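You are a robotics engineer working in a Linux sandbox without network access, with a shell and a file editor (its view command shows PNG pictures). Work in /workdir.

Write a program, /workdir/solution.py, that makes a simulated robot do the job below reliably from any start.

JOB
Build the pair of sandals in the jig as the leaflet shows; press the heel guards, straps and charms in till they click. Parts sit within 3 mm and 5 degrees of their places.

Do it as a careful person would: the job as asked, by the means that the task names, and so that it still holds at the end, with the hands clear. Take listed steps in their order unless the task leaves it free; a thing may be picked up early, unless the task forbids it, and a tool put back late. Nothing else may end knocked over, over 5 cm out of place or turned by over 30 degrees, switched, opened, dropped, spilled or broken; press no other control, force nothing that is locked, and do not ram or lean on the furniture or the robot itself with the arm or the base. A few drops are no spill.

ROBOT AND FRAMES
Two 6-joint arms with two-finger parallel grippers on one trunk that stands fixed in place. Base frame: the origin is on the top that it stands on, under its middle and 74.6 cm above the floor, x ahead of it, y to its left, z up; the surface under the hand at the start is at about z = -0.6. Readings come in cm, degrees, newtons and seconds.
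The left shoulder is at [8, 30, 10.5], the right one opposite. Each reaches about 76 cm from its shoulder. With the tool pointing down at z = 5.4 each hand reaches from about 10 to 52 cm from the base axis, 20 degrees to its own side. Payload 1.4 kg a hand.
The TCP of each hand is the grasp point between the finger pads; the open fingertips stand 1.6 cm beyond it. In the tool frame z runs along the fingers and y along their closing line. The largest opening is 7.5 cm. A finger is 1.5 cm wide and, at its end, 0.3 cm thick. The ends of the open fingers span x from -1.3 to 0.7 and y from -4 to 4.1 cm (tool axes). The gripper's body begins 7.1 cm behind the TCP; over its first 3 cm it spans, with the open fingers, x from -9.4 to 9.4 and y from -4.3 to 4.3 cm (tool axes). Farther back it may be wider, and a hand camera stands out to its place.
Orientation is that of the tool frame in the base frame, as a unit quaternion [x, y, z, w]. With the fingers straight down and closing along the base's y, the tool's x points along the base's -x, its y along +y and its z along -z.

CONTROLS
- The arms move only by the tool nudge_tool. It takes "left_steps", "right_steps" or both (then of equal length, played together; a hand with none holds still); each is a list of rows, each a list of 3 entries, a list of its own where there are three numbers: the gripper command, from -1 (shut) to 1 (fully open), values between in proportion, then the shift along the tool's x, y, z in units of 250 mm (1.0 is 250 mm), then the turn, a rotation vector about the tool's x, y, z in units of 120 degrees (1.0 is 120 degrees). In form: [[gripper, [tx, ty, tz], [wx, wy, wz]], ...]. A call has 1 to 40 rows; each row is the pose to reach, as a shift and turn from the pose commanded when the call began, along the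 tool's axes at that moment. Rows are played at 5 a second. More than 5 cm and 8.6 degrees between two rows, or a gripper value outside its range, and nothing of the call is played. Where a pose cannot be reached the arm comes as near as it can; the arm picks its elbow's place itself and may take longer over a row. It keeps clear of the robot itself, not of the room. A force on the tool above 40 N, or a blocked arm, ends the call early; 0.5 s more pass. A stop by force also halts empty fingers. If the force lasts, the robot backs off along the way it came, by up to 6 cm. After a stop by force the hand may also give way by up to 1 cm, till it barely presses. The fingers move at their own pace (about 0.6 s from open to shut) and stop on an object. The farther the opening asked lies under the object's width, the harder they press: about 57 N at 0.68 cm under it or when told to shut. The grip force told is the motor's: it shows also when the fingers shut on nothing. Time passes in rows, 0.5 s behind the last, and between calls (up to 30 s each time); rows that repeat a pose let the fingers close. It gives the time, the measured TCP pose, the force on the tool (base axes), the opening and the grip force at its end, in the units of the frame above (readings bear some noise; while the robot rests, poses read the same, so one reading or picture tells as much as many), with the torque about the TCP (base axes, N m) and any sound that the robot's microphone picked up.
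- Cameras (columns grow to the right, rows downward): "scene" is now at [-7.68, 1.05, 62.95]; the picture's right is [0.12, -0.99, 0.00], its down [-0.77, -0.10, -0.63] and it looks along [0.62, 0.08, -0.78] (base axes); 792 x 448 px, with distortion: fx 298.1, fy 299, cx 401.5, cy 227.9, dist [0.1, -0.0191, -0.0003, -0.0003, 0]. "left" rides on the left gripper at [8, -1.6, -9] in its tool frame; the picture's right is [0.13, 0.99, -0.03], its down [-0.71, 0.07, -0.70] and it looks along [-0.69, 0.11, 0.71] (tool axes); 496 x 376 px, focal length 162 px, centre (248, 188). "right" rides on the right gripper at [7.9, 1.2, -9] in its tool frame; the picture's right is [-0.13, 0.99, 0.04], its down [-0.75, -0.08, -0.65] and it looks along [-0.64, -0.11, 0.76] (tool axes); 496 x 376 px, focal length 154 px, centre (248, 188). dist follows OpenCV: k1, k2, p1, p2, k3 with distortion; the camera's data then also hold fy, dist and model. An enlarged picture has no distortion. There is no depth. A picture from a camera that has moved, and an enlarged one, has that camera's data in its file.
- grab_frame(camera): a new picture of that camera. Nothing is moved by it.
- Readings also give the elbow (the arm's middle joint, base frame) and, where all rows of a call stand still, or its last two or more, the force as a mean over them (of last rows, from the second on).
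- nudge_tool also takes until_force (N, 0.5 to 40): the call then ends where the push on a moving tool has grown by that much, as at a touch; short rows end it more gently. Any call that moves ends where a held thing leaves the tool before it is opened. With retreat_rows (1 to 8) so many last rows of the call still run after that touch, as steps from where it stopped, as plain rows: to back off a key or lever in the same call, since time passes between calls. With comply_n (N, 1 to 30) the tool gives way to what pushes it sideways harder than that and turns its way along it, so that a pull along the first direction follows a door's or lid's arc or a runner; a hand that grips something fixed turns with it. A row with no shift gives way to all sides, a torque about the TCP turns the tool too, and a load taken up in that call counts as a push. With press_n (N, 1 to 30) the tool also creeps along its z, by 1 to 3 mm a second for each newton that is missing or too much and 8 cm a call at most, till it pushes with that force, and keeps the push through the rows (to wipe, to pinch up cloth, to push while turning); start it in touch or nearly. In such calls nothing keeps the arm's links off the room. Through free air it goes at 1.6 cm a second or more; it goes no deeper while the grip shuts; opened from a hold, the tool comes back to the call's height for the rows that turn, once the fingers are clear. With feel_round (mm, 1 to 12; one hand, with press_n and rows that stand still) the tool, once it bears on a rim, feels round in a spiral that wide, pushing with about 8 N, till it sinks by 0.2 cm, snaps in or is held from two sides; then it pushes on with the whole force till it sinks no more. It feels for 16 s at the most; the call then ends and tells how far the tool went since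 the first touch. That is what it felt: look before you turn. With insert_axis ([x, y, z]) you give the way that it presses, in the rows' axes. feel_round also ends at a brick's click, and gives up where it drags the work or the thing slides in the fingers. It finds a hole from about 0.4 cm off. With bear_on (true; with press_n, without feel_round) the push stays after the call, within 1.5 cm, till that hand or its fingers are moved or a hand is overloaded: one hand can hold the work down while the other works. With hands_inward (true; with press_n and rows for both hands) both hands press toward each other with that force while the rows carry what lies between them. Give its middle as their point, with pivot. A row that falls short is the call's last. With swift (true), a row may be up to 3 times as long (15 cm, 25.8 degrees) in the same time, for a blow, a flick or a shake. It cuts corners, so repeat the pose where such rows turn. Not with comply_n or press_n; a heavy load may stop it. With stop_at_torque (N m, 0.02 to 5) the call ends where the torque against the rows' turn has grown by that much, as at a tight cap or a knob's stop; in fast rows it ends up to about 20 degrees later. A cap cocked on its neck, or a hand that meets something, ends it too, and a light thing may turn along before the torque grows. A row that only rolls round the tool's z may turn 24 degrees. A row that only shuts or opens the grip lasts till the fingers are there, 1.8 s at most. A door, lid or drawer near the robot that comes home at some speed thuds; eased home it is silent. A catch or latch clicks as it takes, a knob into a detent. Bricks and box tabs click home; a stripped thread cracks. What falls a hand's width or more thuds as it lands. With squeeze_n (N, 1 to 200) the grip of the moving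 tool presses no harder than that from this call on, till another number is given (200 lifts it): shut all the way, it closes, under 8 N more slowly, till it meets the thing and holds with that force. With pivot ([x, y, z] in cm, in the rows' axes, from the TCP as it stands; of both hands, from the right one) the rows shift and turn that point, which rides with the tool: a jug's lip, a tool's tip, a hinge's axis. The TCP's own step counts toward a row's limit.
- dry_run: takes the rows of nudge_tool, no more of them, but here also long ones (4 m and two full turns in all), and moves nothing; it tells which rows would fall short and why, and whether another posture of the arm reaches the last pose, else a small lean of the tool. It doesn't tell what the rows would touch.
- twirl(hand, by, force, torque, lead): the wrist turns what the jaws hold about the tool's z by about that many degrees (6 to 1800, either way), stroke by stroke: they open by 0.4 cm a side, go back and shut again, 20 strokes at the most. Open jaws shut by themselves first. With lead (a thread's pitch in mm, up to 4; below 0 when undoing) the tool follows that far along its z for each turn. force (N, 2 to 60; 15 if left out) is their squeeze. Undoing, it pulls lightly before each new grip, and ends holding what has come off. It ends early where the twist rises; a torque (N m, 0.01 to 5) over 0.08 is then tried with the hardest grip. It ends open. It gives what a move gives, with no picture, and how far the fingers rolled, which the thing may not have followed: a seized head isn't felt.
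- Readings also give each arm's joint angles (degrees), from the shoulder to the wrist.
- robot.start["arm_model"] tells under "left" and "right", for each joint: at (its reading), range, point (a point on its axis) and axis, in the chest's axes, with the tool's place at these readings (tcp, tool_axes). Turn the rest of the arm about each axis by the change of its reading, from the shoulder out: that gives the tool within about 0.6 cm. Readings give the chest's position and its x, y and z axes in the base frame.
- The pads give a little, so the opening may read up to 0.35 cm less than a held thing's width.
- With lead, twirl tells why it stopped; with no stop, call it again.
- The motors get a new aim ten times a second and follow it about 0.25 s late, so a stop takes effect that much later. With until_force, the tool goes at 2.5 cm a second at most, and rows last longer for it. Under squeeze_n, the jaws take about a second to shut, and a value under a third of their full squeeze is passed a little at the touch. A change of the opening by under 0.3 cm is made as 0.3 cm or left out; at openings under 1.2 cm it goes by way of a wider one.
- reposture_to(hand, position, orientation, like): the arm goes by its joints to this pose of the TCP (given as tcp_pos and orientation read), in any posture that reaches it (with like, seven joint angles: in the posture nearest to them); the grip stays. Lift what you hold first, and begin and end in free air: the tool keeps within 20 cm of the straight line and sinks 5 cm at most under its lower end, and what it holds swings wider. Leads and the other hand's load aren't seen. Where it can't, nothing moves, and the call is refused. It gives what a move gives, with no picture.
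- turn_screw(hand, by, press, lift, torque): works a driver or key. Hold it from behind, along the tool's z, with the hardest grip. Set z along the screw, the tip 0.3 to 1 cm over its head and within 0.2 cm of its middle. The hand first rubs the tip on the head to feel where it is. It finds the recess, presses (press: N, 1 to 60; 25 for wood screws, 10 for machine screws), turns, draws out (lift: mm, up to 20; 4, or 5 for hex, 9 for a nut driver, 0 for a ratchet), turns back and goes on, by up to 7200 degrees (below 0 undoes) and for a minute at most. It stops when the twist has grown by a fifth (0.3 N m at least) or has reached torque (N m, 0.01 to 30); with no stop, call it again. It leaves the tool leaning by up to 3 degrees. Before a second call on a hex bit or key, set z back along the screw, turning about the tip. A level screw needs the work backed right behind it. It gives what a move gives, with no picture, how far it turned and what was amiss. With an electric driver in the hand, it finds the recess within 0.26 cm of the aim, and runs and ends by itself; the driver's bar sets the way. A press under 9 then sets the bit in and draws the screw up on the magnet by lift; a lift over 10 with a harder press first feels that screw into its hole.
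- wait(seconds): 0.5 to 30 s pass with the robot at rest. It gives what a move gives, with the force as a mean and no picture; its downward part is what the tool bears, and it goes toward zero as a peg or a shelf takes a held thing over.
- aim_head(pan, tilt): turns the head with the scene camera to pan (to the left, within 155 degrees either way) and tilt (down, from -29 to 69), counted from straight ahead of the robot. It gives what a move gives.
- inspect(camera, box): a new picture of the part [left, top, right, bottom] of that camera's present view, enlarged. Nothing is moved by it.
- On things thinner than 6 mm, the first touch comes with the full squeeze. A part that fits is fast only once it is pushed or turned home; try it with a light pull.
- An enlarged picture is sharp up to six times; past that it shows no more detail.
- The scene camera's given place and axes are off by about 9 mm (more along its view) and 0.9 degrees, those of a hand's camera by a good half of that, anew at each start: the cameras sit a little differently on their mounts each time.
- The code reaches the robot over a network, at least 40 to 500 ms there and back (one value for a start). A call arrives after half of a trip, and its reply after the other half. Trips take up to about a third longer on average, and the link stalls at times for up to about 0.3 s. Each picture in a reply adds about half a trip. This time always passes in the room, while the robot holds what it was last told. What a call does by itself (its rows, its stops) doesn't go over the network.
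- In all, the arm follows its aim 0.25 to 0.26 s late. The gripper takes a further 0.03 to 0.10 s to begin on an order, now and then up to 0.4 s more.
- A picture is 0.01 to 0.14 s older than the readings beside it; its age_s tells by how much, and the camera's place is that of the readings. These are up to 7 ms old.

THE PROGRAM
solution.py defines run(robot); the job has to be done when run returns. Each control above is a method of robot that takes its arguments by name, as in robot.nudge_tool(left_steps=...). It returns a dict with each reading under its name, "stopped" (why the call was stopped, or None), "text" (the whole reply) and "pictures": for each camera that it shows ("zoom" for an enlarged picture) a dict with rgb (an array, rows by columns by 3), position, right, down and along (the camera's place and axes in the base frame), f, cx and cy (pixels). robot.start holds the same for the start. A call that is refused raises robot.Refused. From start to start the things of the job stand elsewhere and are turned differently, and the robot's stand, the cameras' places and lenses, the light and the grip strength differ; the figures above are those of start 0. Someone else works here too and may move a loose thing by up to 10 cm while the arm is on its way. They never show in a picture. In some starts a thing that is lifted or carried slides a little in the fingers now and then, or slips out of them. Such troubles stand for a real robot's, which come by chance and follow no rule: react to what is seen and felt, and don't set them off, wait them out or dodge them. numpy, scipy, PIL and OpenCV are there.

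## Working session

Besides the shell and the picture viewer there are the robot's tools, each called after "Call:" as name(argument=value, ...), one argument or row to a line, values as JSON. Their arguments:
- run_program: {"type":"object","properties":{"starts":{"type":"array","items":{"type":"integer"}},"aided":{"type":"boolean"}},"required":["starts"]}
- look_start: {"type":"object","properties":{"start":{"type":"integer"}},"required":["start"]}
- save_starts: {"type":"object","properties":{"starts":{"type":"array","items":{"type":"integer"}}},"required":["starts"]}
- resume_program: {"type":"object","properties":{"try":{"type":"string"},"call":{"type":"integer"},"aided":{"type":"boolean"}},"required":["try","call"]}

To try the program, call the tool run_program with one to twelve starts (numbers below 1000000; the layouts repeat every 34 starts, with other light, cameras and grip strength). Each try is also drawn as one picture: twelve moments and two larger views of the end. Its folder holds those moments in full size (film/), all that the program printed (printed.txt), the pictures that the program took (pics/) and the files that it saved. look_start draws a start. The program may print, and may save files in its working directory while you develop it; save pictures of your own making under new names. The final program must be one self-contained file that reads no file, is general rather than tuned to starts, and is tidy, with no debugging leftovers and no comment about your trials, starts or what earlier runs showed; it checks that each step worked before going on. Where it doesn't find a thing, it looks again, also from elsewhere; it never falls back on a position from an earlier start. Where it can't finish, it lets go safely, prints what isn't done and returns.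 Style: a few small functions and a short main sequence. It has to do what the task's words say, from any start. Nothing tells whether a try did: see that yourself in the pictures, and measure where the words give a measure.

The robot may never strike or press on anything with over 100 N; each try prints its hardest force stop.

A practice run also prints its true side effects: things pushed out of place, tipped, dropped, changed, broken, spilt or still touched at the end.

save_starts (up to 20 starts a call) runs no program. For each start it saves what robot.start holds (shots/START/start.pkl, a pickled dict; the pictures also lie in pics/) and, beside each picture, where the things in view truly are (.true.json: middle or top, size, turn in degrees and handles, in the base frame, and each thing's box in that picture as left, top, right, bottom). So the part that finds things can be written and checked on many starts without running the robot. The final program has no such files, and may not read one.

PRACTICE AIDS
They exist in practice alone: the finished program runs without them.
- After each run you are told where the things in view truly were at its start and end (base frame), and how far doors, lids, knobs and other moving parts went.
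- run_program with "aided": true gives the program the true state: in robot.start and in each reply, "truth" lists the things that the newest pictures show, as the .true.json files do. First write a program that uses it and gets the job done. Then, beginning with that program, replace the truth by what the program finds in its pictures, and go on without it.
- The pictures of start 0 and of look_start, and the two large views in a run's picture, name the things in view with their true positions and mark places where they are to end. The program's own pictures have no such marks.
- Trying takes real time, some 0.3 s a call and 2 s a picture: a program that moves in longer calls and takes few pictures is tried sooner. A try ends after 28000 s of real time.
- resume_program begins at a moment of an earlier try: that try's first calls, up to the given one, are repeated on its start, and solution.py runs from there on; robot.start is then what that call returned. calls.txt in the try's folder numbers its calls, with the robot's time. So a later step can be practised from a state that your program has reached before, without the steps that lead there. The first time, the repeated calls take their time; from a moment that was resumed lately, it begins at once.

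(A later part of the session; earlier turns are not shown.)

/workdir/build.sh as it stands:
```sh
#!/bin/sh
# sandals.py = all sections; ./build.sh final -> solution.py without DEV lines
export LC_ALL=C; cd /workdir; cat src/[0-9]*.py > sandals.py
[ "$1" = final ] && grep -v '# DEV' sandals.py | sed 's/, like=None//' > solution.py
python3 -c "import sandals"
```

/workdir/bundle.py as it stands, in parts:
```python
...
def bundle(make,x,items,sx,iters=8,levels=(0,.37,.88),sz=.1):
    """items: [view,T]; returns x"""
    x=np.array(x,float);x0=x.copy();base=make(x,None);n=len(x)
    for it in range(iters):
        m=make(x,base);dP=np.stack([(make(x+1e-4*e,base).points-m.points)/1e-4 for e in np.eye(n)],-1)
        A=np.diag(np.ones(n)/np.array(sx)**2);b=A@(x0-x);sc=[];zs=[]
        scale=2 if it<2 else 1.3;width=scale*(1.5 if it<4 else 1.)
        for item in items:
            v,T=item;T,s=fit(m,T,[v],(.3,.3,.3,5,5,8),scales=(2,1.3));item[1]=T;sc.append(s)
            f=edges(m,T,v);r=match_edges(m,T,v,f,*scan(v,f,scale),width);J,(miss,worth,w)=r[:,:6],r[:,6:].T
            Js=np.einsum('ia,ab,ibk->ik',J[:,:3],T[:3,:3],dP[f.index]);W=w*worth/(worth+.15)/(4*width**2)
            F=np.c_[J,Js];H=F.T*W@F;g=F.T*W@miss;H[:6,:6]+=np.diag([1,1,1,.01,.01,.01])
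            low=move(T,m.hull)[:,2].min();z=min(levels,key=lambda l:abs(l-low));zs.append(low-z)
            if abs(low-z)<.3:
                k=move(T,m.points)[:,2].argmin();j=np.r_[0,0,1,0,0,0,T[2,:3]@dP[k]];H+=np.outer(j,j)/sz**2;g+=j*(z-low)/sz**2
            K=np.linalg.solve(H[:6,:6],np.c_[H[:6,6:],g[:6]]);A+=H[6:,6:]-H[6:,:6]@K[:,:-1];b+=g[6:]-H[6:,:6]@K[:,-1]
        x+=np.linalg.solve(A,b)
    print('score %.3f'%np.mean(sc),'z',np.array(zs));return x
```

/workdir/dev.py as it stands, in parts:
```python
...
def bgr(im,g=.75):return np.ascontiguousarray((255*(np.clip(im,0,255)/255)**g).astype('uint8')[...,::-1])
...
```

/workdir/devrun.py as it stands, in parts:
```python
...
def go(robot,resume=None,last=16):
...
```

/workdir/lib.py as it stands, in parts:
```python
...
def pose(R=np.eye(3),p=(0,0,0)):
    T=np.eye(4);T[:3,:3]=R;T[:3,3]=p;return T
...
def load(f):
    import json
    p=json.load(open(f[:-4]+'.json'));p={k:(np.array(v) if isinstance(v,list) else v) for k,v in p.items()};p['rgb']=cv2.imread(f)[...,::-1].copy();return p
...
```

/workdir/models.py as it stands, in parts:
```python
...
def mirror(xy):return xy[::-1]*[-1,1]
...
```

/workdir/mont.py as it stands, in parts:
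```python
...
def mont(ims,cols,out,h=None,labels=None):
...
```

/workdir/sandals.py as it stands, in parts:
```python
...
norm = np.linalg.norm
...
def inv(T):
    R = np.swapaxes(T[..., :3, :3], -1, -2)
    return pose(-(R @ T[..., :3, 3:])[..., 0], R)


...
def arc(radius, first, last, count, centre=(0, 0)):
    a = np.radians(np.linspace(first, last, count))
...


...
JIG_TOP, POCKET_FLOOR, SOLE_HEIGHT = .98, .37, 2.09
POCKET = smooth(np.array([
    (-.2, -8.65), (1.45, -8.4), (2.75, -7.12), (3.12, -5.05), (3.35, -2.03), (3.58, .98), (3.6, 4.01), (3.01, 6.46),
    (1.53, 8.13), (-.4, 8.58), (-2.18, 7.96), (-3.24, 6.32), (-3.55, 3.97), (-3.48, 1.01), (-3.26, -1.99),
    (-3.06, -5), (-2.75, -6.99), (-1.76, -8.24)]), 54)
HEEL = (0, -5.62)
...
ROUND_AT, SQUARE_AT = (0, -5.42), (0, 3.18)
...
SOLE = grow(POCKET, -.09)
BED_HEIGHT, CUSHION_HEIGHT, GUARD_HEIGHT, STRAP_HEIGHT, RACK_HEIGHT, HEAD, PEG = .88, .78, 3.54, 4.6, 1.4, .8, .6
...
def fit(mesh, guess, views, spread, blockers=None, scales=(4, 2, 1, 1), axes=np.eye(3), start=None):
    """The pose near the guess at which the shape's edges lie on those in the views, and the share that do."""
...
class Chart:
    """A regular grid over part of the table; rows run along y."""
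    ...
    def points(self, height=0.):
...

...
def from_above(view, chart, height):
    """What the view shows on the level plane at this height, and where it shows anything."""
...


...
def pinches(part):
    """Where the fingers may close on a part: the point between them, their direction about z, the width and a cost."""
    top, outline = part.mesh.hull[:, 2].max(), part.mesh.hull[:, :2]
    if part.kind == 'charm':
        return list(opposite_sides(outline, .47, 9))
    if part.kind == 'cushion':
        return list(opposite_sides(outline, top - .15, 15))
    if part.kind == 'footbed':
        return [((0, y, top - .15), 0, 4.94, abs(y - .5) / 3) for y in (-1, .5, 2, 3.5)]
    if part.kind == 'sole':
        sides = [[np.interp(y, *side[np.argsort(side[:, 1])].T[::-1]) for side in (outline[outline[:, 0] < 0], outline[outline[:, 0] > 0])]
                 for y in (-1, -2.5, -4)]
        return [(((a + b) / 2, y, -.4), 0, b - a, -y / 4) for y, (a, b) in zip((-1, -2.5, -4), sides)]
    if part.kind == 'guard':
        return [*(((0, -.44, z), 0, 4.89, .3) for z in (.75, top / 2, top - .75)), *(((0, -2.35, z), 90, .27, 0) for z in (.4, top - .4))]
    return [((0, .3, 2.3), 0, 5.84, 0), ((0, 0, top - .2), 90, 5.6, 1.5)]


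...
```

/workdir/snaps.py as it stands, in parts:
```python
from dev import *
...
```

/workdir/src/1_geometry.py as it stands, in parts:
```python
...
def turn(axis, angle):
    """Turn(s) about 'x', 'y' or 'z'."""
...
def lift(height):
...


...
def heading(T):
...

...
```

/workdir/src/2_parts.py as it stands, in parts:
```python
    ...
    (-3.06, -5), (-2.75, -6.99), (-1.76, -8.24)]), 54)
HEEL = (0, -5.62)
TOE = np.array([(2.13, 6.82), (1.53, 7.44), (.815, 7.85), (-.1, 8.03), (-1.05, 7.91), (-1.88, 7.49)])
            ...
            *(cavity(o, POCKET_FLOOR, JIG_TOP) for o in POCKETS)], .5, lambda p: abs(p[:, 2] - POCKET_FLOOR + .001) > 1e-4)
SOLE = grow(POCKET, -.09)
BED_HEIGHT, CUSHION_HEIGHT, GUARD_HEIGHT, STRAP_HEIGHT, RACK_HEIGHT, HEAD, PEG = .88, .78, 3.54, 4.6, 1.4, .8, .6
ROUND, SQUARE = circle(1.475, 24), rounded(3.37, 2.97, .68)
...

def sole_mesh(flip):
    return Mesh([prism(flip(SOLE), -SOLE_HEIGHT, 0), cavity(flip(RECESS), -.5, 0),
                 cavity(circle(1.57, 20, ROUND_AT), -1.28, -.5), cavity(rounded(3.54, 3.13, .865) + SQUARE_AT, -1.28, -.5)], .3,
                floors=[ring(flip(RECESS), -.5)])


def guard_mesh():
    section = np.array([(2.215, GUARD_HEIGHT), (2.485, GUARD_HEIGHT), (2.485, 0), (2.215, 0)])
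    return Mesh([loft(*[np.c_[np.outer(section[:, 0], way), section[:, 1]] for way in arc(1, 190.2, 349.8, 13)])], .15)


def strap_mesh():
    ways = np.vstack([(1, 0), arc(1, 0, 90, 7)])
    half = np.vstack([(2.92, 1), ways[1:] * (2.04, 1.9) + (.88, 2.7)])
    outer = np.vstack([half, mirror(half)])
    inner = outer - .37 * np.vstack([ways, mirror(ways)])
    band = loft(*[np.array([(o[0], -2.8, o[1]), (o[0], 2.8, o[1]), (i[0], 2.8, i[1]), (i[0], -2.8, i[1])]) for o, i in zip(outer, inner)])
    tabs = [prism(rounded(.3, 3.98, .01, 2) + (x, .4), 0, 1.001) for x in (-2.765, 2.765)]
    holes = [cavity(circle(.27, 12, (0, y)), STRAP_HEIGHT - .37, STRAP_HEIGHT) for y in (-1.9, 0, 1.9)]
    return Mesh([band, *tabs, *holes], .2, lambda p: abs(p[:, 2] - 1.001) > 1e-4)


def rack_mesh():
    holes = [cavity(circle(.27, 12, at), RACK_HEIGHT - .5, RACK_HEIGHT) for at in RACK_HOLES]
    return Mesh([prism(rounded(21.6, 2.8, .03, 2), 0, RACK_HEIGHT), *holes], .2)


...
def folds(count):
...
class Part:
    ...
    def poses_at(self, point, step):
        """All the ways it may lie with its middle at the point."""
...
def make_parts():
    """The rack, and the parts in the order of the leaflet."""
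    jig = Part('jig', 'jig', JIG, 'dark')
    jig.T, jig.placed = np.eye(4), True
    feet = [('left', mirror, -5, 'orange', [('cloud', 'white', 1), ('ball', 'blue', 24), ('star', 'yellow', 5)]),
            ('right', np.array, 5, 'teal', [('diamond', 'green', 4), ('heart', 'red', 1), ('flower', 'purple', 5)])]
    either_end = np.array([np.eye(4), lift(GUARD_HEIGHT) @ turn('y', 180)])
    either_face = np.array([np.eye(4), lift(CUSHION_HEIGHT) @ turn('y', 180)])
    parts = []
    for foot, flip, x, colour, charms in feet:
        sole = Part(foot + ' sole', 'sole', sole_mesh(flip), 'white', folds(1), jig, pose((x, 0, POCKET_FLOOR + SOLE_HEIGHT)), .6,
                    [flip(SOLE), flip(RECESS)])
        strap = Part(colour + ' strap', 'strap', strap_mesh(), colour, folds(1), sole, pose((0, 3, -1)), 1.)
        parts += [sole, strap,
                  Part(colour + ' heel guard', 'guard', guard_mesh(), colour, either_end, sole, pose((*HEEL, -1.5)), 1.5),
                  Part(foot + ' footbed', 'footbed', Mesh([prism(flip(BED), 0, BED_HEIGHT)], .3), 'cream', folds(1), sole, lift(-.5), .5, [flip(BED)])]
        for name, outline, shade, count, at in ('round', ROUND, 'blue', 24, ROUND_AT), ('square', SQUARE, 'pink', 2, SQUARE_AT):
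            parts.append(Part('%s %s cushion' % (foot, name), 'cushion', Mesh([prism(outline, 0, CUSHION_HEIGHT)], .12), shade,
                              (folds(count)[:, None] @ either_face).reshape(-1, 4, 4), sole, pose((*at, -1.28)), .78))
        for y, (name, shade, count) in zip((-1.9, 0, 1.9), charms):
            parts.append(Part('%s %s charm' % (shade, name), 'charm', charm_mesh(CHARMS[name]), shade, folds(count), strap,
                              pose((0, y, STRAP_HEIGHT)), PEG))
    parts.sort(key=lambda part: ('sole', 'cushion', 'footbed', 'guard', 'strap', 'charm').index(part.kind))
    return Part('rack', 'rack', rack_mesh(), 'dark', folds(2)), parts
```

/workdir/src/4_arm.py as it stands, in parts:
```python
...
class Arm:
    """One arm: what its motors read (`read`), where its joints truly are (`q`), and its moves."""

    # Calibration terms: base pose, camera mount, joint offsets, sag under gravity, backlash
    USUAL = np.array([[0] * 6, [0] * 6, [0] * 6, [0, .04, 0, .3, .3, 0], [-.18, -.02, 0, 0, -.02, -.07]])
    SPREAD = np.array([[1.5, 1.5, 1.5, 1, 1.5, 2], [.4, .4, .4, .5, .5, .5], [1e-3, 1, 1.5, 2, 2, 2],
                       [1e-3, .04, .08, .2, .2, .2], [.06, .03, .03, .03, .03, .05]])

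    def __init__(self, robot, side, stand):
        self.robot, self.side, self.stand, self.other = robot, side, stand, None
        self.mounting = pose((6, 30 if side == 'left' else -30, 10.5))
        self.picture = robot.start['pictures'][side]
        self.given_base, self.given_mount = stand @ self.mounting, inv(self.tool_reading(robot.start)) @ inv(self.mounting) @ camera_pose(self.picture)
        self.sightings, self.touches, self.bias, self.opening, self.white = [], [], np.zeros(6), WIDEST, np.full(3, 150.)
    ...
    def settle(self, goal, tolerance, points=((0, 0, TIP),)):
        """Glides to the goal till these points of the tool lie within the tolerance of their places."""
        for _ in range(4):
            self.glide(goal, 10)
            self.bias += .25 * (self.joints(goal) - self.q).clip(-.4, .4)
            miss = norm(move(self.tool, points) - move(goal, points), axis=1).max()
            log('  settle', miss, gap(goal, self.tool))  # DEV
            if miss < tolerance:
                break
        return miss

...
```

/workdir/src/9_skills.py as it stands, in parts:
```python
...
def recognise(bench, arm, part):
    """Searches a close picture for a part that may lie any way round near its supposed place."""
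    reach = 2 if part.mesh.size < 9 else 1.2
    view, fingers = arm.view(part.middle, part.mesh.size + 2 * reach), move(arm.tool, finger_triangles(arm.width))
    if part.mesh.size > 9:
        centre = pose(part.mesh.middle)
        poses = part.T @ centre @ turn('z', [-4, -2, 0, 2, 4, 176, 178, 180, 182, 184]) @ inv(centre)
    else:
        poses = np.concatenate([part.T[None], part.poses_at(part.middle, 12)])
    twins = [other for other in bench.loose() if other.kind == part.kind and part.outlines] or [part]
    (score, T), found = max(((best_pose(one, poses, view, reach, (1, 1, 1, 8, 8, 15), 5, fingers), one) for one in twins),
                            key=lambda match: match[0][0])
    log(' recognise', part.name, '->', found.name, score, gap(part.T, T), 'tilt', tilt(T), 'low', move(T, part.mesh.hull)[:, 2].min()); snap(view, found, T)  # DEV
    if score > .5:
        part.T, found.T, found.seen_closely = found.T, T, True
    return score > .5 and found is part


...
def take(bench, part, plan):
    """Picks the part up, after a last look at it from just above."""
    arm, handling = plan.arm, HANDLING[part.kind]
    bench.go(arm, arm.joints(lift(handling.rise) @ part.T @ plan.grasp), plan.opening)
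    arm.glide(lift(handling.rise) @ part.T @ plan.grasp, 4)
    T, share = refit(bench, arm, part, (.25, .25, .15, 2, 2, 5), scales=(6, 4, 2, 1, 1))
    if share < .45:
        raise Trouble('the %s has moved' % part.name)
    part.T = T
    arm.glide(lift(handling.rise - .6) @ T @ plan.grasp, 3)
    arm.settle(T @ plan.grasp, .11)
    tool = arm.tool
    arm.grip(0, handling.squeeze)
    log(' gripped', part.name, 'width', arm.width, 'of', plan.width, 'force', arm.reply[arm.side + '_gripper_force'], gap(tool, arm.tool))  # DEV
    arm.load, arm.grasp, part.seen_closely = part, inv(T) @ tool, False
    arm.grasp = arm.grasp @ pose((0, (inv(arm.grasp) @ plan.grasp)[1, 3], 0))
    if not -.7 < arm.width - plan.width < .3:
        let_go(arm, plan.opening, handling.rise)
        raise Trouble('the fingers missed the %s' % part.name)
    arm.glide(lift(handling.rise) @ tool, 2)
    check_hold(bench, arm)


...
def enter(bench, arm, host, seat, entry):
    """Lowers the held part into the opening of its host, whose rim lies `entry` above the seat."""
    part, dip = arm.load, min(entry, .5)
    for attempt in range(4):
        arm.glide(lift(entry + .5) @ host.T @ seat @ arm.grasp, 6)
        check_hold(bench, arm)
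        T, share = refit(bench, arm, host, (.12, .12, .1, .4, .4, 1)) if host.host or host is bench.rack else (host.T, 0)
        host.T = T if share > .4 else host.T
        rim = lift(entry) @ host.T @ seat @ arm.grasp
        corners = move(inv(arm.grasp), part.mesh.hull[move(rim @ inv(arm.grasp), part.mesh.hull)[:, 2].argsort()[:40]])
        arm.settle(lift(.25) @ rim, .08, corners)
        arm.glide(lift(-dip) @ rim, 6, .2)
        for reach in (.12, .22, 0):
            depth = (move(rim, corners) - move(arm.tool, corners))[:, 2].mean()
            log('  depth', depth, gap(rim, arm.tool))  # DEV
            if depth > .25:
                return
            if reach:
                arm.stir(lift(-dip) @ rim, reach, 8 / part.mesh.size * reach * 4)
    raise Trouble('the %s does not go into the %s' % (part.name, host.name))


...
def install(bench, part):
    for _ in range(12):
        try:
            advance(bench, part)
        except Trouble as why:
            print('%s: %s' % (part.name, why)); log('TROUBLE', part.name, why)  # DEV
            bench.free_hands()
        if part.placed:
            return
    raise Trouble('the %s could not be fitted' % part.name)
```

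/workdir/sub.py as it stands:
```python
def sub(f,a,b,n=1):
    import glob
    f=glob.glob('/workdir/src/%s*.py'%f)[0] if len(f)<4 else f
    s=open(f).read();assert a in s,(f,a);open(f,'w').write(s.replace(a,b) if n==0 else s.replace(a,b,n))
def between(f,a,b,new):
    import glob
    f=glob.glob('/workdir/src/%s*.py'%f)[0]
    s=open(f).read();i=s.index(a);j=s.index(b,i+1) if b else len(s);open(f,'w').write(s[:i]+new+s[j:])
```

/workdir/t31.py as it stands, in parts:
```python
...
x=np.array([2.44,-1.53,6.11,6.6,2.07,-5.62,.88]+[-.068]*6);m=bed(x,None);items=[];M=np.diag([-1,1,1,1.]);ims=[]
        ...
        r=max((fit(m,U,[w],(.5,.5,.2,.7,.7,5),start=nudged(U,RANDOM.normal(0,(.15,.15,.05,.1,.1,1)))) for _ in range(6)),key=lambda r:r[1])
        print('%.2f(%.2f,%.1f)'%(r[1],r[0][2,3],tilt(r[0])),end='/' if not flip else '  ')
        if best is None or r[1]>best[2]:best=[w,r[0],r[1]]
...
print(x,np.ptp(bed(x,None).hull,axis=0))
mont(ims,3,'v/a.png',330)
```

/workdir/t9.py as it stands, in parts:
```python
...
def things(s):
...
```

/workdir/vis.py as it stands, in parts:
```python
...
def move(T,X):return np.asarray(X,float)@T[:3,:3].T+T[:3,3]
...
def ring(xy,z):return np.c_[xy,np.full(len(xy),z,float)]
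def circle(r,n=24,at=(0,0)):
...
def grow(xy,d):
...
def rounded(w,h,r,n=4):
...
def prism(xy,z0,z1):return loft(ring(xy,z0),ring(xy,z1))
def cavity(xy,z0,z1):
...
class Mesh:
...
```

View /workdir/v/a.png

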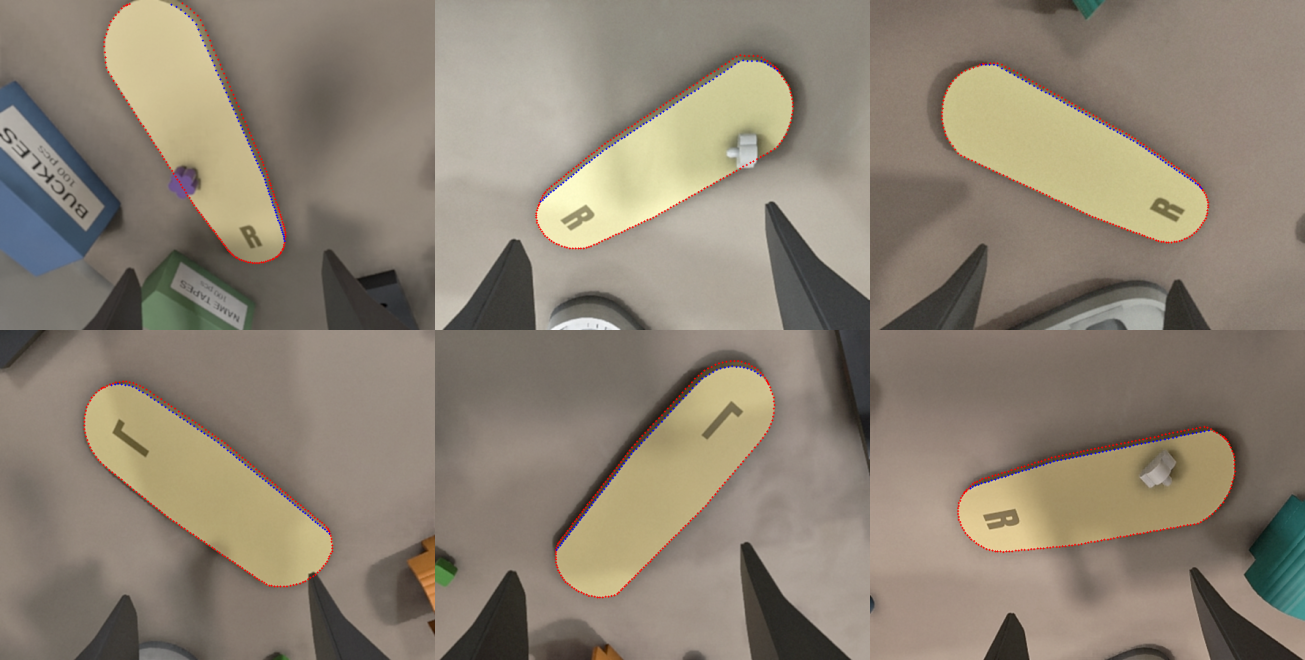

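```bash
cd /workdir && export OPENBLAS_NUM_THREADS=1; python3 - <<'E'
from sub import *
sub('bundle.py','sz=.1):','sz=.1,level=False):')
sub('bundle.py','T,s=fit(m,T,[v],(.3,.3,.3,5,5,8),scales=(2,1.3))',"T,s=fit(m,T,[v],(.3,.3,.3,5,5,8),scales=(2,1.3)) if not level else fit(m,pose((*T[:2,3],-m.hull[:,2].min()))@turn('z',heading(T)),[v],(.3,.3,.1,.3,.3,8),scales=(2,1.3),start=T)")
sub('bundle.py','np.diag([1,1,1,.01,.01,.01])','np.diag([1,1,1,.01+10*level,.01+10*level,.01])')
sub('t31.py','sz=.02)','sz=.02,level=True)')
sub('t31.py',"        print('%.2f(%.2f,%.1f)'","        0 and print('%.2f(%.2f,%.1f)'")
sub('t31.py',"mont(ims,3,'v/a.png',330)","""ims=[]
ch=Chart((-3,-8.5),(3,-2.5),.0125)
for k in (0,6,11,16):
    v,T=items[k];w=copy.copy(v);w.T=inv(T)@v.T;im=bgr(from_above(w,ch,x[6])[0])
    for g in range(0,481,40):im[g,::4]=(255,0,0);im[::4,g]=(255,0,0)
    ims.append(im[::-1].copy())
mont(ims,4,'v/a.png',400)""")
E
python3 t31.py
```

```text
score 0.837 z [-0.049 -0.073 -0.056 -0.1   -0.049 -0.084  0.032 -0.012  0.076 -0.066  0.126  0.082  0.048  0.065  0.029 -0.017 -0.002 -0.024 -0.145 -0.053  0.063 -0.032  0.112 -0.075
  0.043  0.003  0.023  0.032 -0.049  0.104  0.12   0.104  0.093  0.055 -0.071  0.056 -0.033  0.022]
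score 0.837 z [-0.049 -0.072 -0.056 -0.099 -0.049 -0.084  0.032 -0.011  0.076 -0.066  0.125  0.082  0.049  0.065  0.029 -0.016 -0.001 -0.025 -0.144 -0.053  0.063 -0.033  0.113 -0.076
  0.043  0.004  0.024  0.033 -0.049  0.103  0.119  0.105  0.094  0.055 -0.07   0.056 -0.033  0.022]
[ 2.45  -1.526  6.101  6.624  2.078 -5.59   0.835 -0.08  -0.073 -0.078 -0.072 -0.08  -0.077] [ 4.9   15.626  0.835]
```

View /workdir/v/a.png

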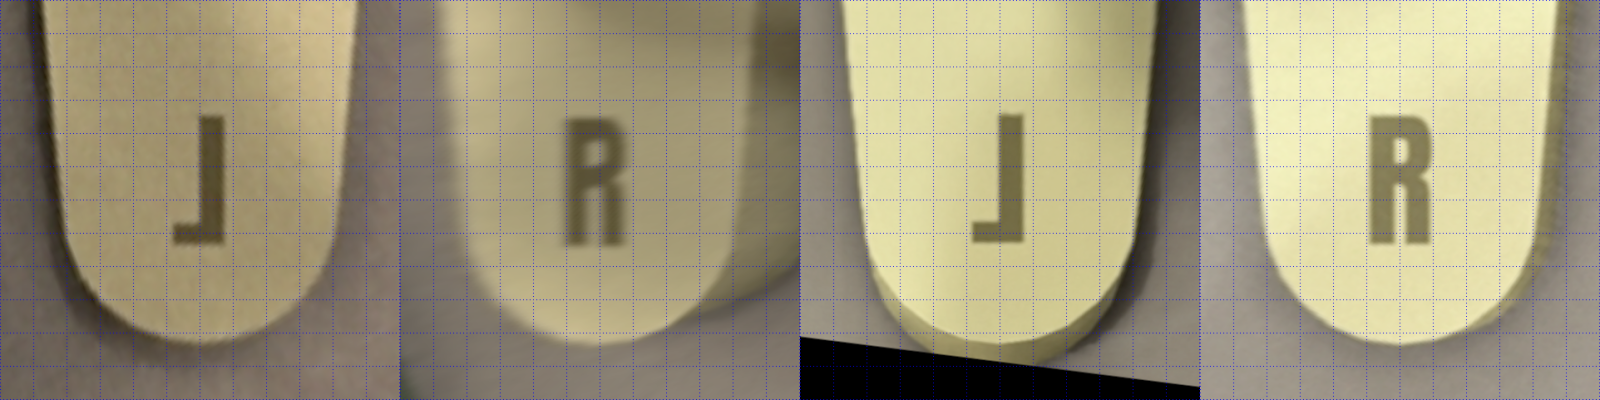

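```bash
cd /workdir && export OPENBLAS_NUM_THREADS=1; python3 - <<'E'
from sub import *
between('2_','HEEL = (0','PLATE = ','''SOLE, HEEL, ROUND_AT, SQUARE_AT = grow(POCKET, -.11), (0, -5.65), (0, -5.42), (0, 3.18)
RECESS_DEPTH, WELL_DEPTH = .5, 1.29
TOE = np.array([(2.53, 6.1), (2.13, 6.81), (1.53, 7.43), (.815, 7.84), (-.1, 8.02), (-1.05, 7.9), (-1.88, 7.48), (-2.53, 6.63)])
STRAP_SLOT = np.array([(2.53, 1.33), (2.93, 1.33), (2.93, 5.43), (2.53, 5.43)])
GUARD_SLOT = np.vstack([arc(2.52, 186.7, 353.3, 11, HEEL), arc(2.15, 352.2, 187.8, 11, HEEL)])
FLANK = np.vstack([GUARD_SLOT[11], (2.53, -1.45), STRAP_SLOT])
RECESS = np.vstack([FLANK, TOE, mirror(FLANK), GUARD_SLOT[:11]])
BED = grow(np.vstack([FLANK[1], TOE, FLANK[1] * (-1, 1), GUARD_SLOT[:10:-1]]), -.075)
LETTERS = {'left': [(-.36, -6.15), (.4, -6.15), (.4, -5.86), (0, -5.86), (0, -4.22), (-.36, -4.22)],
           'right': [(-.45, -6.15), (-.1, -6.15), (-.1, -5.3), (.1, -5.3), (.1, -6.15), (.47, -6.15), (.47, -4.4), (.3, -4.22), (-.45, -4.22)]}
''')
sub('2_','SOLE = grow(POCKET, -.09)\n','')
sub('2_','= .88, .78, 3.54, 4.6, 1.4, .8, .6','= .85, .78, 3.54, 4.56, 1.29, .8, .6')
between('2_','def sole_mesh','def guard_mesh','''def sole_mesh(flip):
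    def shown(points):
        on_floor = [cv2.pointPolygonTest(flip(BED).astype('f'), point[:2], True) > -.2 for point in points]
        return (abs(points[:, 2] + WELL_DEPTH + .001) > 1e-4) & (on_floor | (abs(points[:, 2] + RECESS_DEPTH) > 1e-4))
    wells = [cavity(o, -WELL_DEPTH, -RECESS_DEPTH) for o in (circle(1.555, 20, ROUND_AT), rounded(3.49, 3.12, .86) + SQUARE_AT)]
    slots = [cavity(grow(o, -.002), -WELL_DEPTH - .001, -RECESS_DEPTH) for o in (STRAP_SLOT, mirror(STRAP_SLOT), GUARD_SLOT)]
    layers = [prism(flip(SOLE), -WELL_DEPTH, 0), prism(flip(SOLE), -SOLE_HEIGHT, -WELL_DEPTH - .001)]
    return Mesh([*layers, cavity(flip(RECESS), -RECESS_DEPTH, 0), *wells, *slots], .25, shown, [ring(flip(RECESS), -RECESS_DEPTH)])


def footbed_mesh(flip, letter):
    return Mesh([prism(flip(BED), 0, BED_HEIGHT), cavity(np.array(letter), BED_HEIGHT - .005, BED_HEIGHT)], .25)


''')
sub('2_',"half = np.vstack([(2.92, 1), ways[1:] * (2.04, 1.9) + (.88, 2.7)])","half = np.vstack([(2.92, 1.24), ways[1:] * (2, 1.96) + (.92, STRAP_HEIGHT - 1.96)])")
sub('2_',"outer - .37 *","outer - .36 *")
sub('2_',"[prism(rounded(.3, 3.98, .01, 2) + (x, .4), 0, 1.001) for x in (-2.765, 2.765)]","[prism(rounded(.33, 3.98, .01, 2) + (x, .4), 0, 1.241) for x in (-2.735, 2.735)]")
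sub('2_',"abs(p[:, 2] - 1.001)","abs(p[:, 2] - 1.241)")
sub('2_',"cavity(circle(.27, 12, (0, y)), STRAP_HEIGHT - .37,","cavity(circle(.265, 12, (0, y)), STRAP_HEIGHT - .005,")
sub('2_',"cavity(circle(.27, 12, at), RACK_HEIGHT - .5,","cavity(circle(.255, 12, at), RACK_HEIGHT - .005,")
sub('2_',"rounded(21.6, 2.8,","rounded(21.94, 2.8,")
sub('2_',"pose((0, 3, -1)), 1.)","pose((0, 2.98, -1.24)), 1.24)")
sub('2_',"pose((*HEEL, -1.5)), 1.5)","pose((0, -5.63, -WELL_DEPTH)), WELL_DEPTH)")
sub('2_',"Mesh([prism(flip(BED), 0, BED_HEIGHT)], .3), 'cream', folds(1), sole, lift(-.5), .5,","footbed_mesh(flip, LETTERS[foot]), 'cream', folds(1), sole, lift(-RECESS_DEPTH),\n                       RECESS_DEPTH,")
sub('2_',"pose((*at, -1.28)), .78","pose((*at, -WELL_DEPTH)), WELL_DEPTH - RECESS_DEPTH")
sub('8_',"0, 4.94,","0, 4.9,")
E
./build.sh; python3 - <<'E'
from snaps import *
from t9 import things
print(np.ptp(BED,axis=0),BED.min(0),np.ptp(SOLE,axis=0))
I=pickle.load(open('/tmp/big.pkl','rb'))
for k,n in (('sole','right sole'),('rack','rack'),('strap','teal strap')):
    print(k,np.array([fit(P[n].mesh,T,[v],(.5,.5,.3,1,1,5))[1] for v,T in I[k]]).round(2))
import collections
c=collections.defaultdict(collections.Counter)
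for s in range(34):
    for t in things(s):c[t['name'].split()[-1] if 'charm' not in t['name'] else t['name']][t.get('tilt')]+=1
for k in c:print(k,dict(c[k]))
E
```

```text
[ 4.91 15.67] [-2.45 -7.72] [ 6.97 17.02]
sole [0.74 0.76 0.78 0.84 0.76 0.62 0.72 0.72 0.83 0.8  0.77 0.74 0.77 0.78 0.74 0.8  0.77 0.77 0.79 0.76 0.69 0.74 0.8  0.69 0.87 0.77 0.87 0.8  0.89 0.78 0.84 0.82 0.83
 0.78 0.83]
rack [0.92 0.89 0.93 0.87 0.9  0.88 0.77 0.67 0.88 0.82 0.91 0.78 0.79 0.91 0.91 0.8  0.88 0.62 0.56 0.88 0.88 0.8  0.88 0.79 0.82 0.83 0.85 0.81 0.9  0.81 0.93 0.87 0.92
 0.86 0.92]
strap [0.8  0.67 0.66 0.79 0.66 0.79 0.61 0.62 0.7  0.7  0.67 0.79 0.74 0.75 0.69 0.74 0.66 0.69 0.69 0.64 0.79 0.68 0.67 0.8  0.64 0.6  0.72 0.65 0.82 0.68 0.79 0.76 0.66
 0.78 0.73 0.72 0.76 0.67]
sole {0: 67}
cushion {0: 133}
footbed {0: 68}
guard {90: 67}
strap {0: 68}
yellow star charm {0: 31, 90: 2, 45: 1}
blue ball charm {23: 1, 0: 31, 180: 1}
white cloud charm {90: 33, 180: 1}
purple flower charm {0: 29, 90: 3, 46: 1}
red heart charm {90: 7}
```

```bash
cd /workdir && export OPENBLAS_NUM_THREADS=1; python3 - <<'E'
from sub import *
sub('9_',"""        poses = part.T @ centre @ turn('z', [-4, -2, 0, 2, 4, 176, 178, 180, 182, 184]) @ inv(centre)
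    else:
        poses = np.concatenate([part.T[None], part.poses_at(part.middle, 12)])
""","""        poses = pose(part.middle) @ turn('z', heading(part.T) + np.array([-4, -2, 0, 2, 4, 176, 178, 180, 182, 184])) @ inv(centre)
        spread = 1, 1, .3, 1, 1, 10
    else:
        poses, spread = np.concatenate([part.T[None], part.poses_at(part.middle, 12)]), (1, 1, 1, 8, 8, 15)
""")
sub('9_',"reach, (1, 1, 1, 8, 8, 15), 5,","reach, spread, 5,")
sub('4_',"miss = norm(move(self.tool, points) - move(goal, points), axis=1).max()","miss = norm((move(self.tool, points) - move(goal, points)) * (1, 1, .6), axis=1).max()")
sub('9_',"arm.settle(T @ plan.grasp, .11)","arm.settle(T @ plan.grasp, .13)")
sub('9_',"arm.settle(lift(.25) @ rim, .08, corners)","arm.settle(lift(.25) @ rim, .09, corners)")
sub('4_',"[.4, .4, .4, .5, .5, .5], [1e-3","[.45, .45, .6, .5, .5, .5], [1e-3")
E
./build.sh; cat > solution.py <<'E'
import sys
sys.path.insert(0,'/workdir')
import devrun
def run(robot):devrun.go(robot,None,8)
E
sed -i 's/for _ in range(12):/for _ in range(6):/' src/9_skills.py; ./build.sh
```

```text
(no output)
```

Call:
run_program(
  starts=[7,12],
)

```text
start 7: the program ran to its end; ended at 672 s after 322 calls; force stops 0; side effects: none; picture: runs/025_start7/film.png
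truly, at the start (base frame, cm): left-foot sandal sole middle [29.0, 44.7, 0.3], turned 100.0 degrees; round heel cushion middle [23.6, -0.7, -0.4], turned 90.0 degrees; square toe cushion middle [17.6, 22.0, -0.4], turned -73.0 degrees; left-foot footbed middle [20.5, 35.2, -0.3], turned -113.0 degrees; right-foot sandal sole middle [38.3, -39.3, 0.3], turned 128.0 degrees; round heel cushion middle [21.3, -27.7, -0.4], turned 146.0 degrees; square toe cushion middle [25.6, -15.0, -0.4], turned -42.0 degrees; right-foot footbed middle [38.4, -20.1, -0.3], turned -78.0 degrees; orange heel guard middle [14.5, -5.2, 0.3], turned -178.0 degrees; orange sandal strap middle [32.0, 24.3, 1.6], turned 178.0 degrees; yellow star charm middle [18.6, 17.5, 0.0], turned -152.0 degrees; blue ball charm middle [24.0, 20.9, 0.0], turned 92.0 degrees; white cloud charm middle [42.0, -18.4, 0.7], turned -133.0 degrees; teal heel guard middle [19.0, 10.6, 0.3], turned -50.0 degrees; teal sandal strap middle [52.1, -23.1, 1.6], turned -21.0 degrees; purple flower charm middle [46.2, -11.2, 0.0], turned -169.0 degrees
truly, at the end (base frame, cm): left-foot sandal sole middle [35.4, 10.5, 0.7], turned -85.0 degrees; round heel cushion middle [35.6, -32.1, -0.4], turned 103.0 degrees; square toe cushion middle [17.6, 22.0, -0.4], turned -73.0 degrees; left-foot footbed middle [20.5, 35.2, -0.3], turned -113.0 degrees; right-foot sandal sole middle [36.2, 0.4, 0.7], turned -86.0 degrees; round heel cushion middle [21.3, -27.7, -0.4], turned 146.0 degrees; square toe cushion middle [25.6, -15.0, -0.4], turned -42.0 degrees; right-foot footbed middle [38.4, -20.1, -0.3], turned -78.0 degrees; orange heel guard middle [14.5, -5.2, 0.3], turned -178.0 degrees; orange sandal strap middle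 [32.0, 24.3, 1.6], turned 178.0 degrees; yellow star charm middle [18.6, 17.5, 0.0], turned -152.0 degrees; blue ball charm middle [24.0, 20.9, 0.0], turned 92.0 degrees; white cloud charm middle [42.0, -18.4, 0.7], turned -133.0 degrees; teal heel guard middle [8.8, 12.4, 0.3], turned -10.0 degrees; teal sandal strap middle [52.1, -23.1, 1.6], turned -21.0 degrees; purple flower charm middle [46.2, -11.2, 0.0], turned -169.0 degrees
left sole: the left sole does not sit in the hand as it should
left sole: the left sole does not sit in the hand as it should
left sole: the left sole does not sit in the hand as it should
left sole: the left sole does not sit in the hand as it should
left round cushion: the left round cushion does not sit in the hand as it should
gave up the left round cushion could not be fitted

start 12: the program ran to its end; ended at 436 s after 221 calls; force stops 0; side effects: none; picture: runs/025_start12/film.png
truly, at the start (base frame, cm): left-foot sandal sole middle [28.8, -40.9, 0.7], turned -141.0 degrees; round heel cushion middle [28.5, 23.0, 0.0], turned -136.0 degrees; square toe cushion middle [22.0, 52.5, 0.0], turned -118.0 degrees; left-foot footbed middle [30.5, 31.7, 0.1], turned -83.0 degrees; right-foot sandal sole middle [35.9, 39.8, 0.7], turned -90.0 degrees; round heel cushion middle [60.8, 0.7, 0.0], turned -154.0 degrees; square toe cushion middle [13.6, 1.4, 0.0], turned -151.0 degrees; right-foot footbed middle [27.6, -22.8, 0.1], turned -46.0 degrees; orange heel guard middle [60.8, 8.1, 0.7], turned 174.0 degrees; orange sandal strap middle [42.8, 20.2, 1.9], turned 66.0 degrees; yellow star charm middle [20.6, -2.9, 0.3], turned -5.0 degrees; blue ball charm middle [35.5, -0.9, 0.7], turned -11.0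 degrees; white cloud charm middle [31.7, -20.7, 1.1], turned 102.0 degrees; teal heel guard middle [57.0, -22.4, 0.7], turned -76.0 degrees; teal sandal strap middle [51.7, -14.8, 1.9], turned -125.0 degrees; purple flower charm middle [37.2, 14.6, 0.3], turned 87.0 degrees
truly, at the end (base frame, cm): left-foot sandal sole middle [35.2, 7.5, 1.1], turned -90.0 degrees; round heel cushion middle [28.5, 23.0, 0.0], turned -136.0 degrees; square toe cushion middle [22.0, 52.5, 0.0], turned -118.0 degrees; left-foot footbed middle [30.5, 31.7, 0.1], turned -83.0 degrees; right-foot sandal sole middle [35.1, -2.6, 1.1], turned -91.0 degrees; round heel cushion middle [60.8, 0.7, 0.0], turned -154.0 degrees; square toe cushion middle [13.6, 1.4, 0.0], turned -151.0 degrees; right-foot footbed middle [27.6, -22.8, 0.1], turned -46.0 degrees; orange heel guard middle [60.8, 8.1, 0.7], turned 174.0 degrees; orange sandal strap middle [42.8, 20.2, 1.9], turned 66.0 degrees; yellow star charm middle [20.6, -2.9, 0.3], turned -5.0 degrees; blue ball charm middle [51.1, 12.3, 1.1], turned 50.0 degrees; white cloud charm middle [31.7, -20.7, 1.1], turned 102.0 degrees; teal heel guard middle [57.0, -22.4, 0.7], turned -76.0 degrees; teal sandal strap middle [51.7, -14.8, 1.9], turned -125.0 degrees; purple flower charm middle [37.2, 14.6, 0.3], turned 87.0 degrees
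right sole: the right sole does not sit in the hand as it should
right sole: the right sole does not sit in the hand as it should
left round cushion: no hand gets at the left round cushion
left round cushion: no hand gets at the left round cushion
left round cushion: no hand gets at the left round cushion
left round cushion: no hand gets at the left round cushion
left round cushion: no hand gets at the left round cushion
left round cushion: no hand gets at the left round cushion
gave up the left round cushion could not be fitted
```

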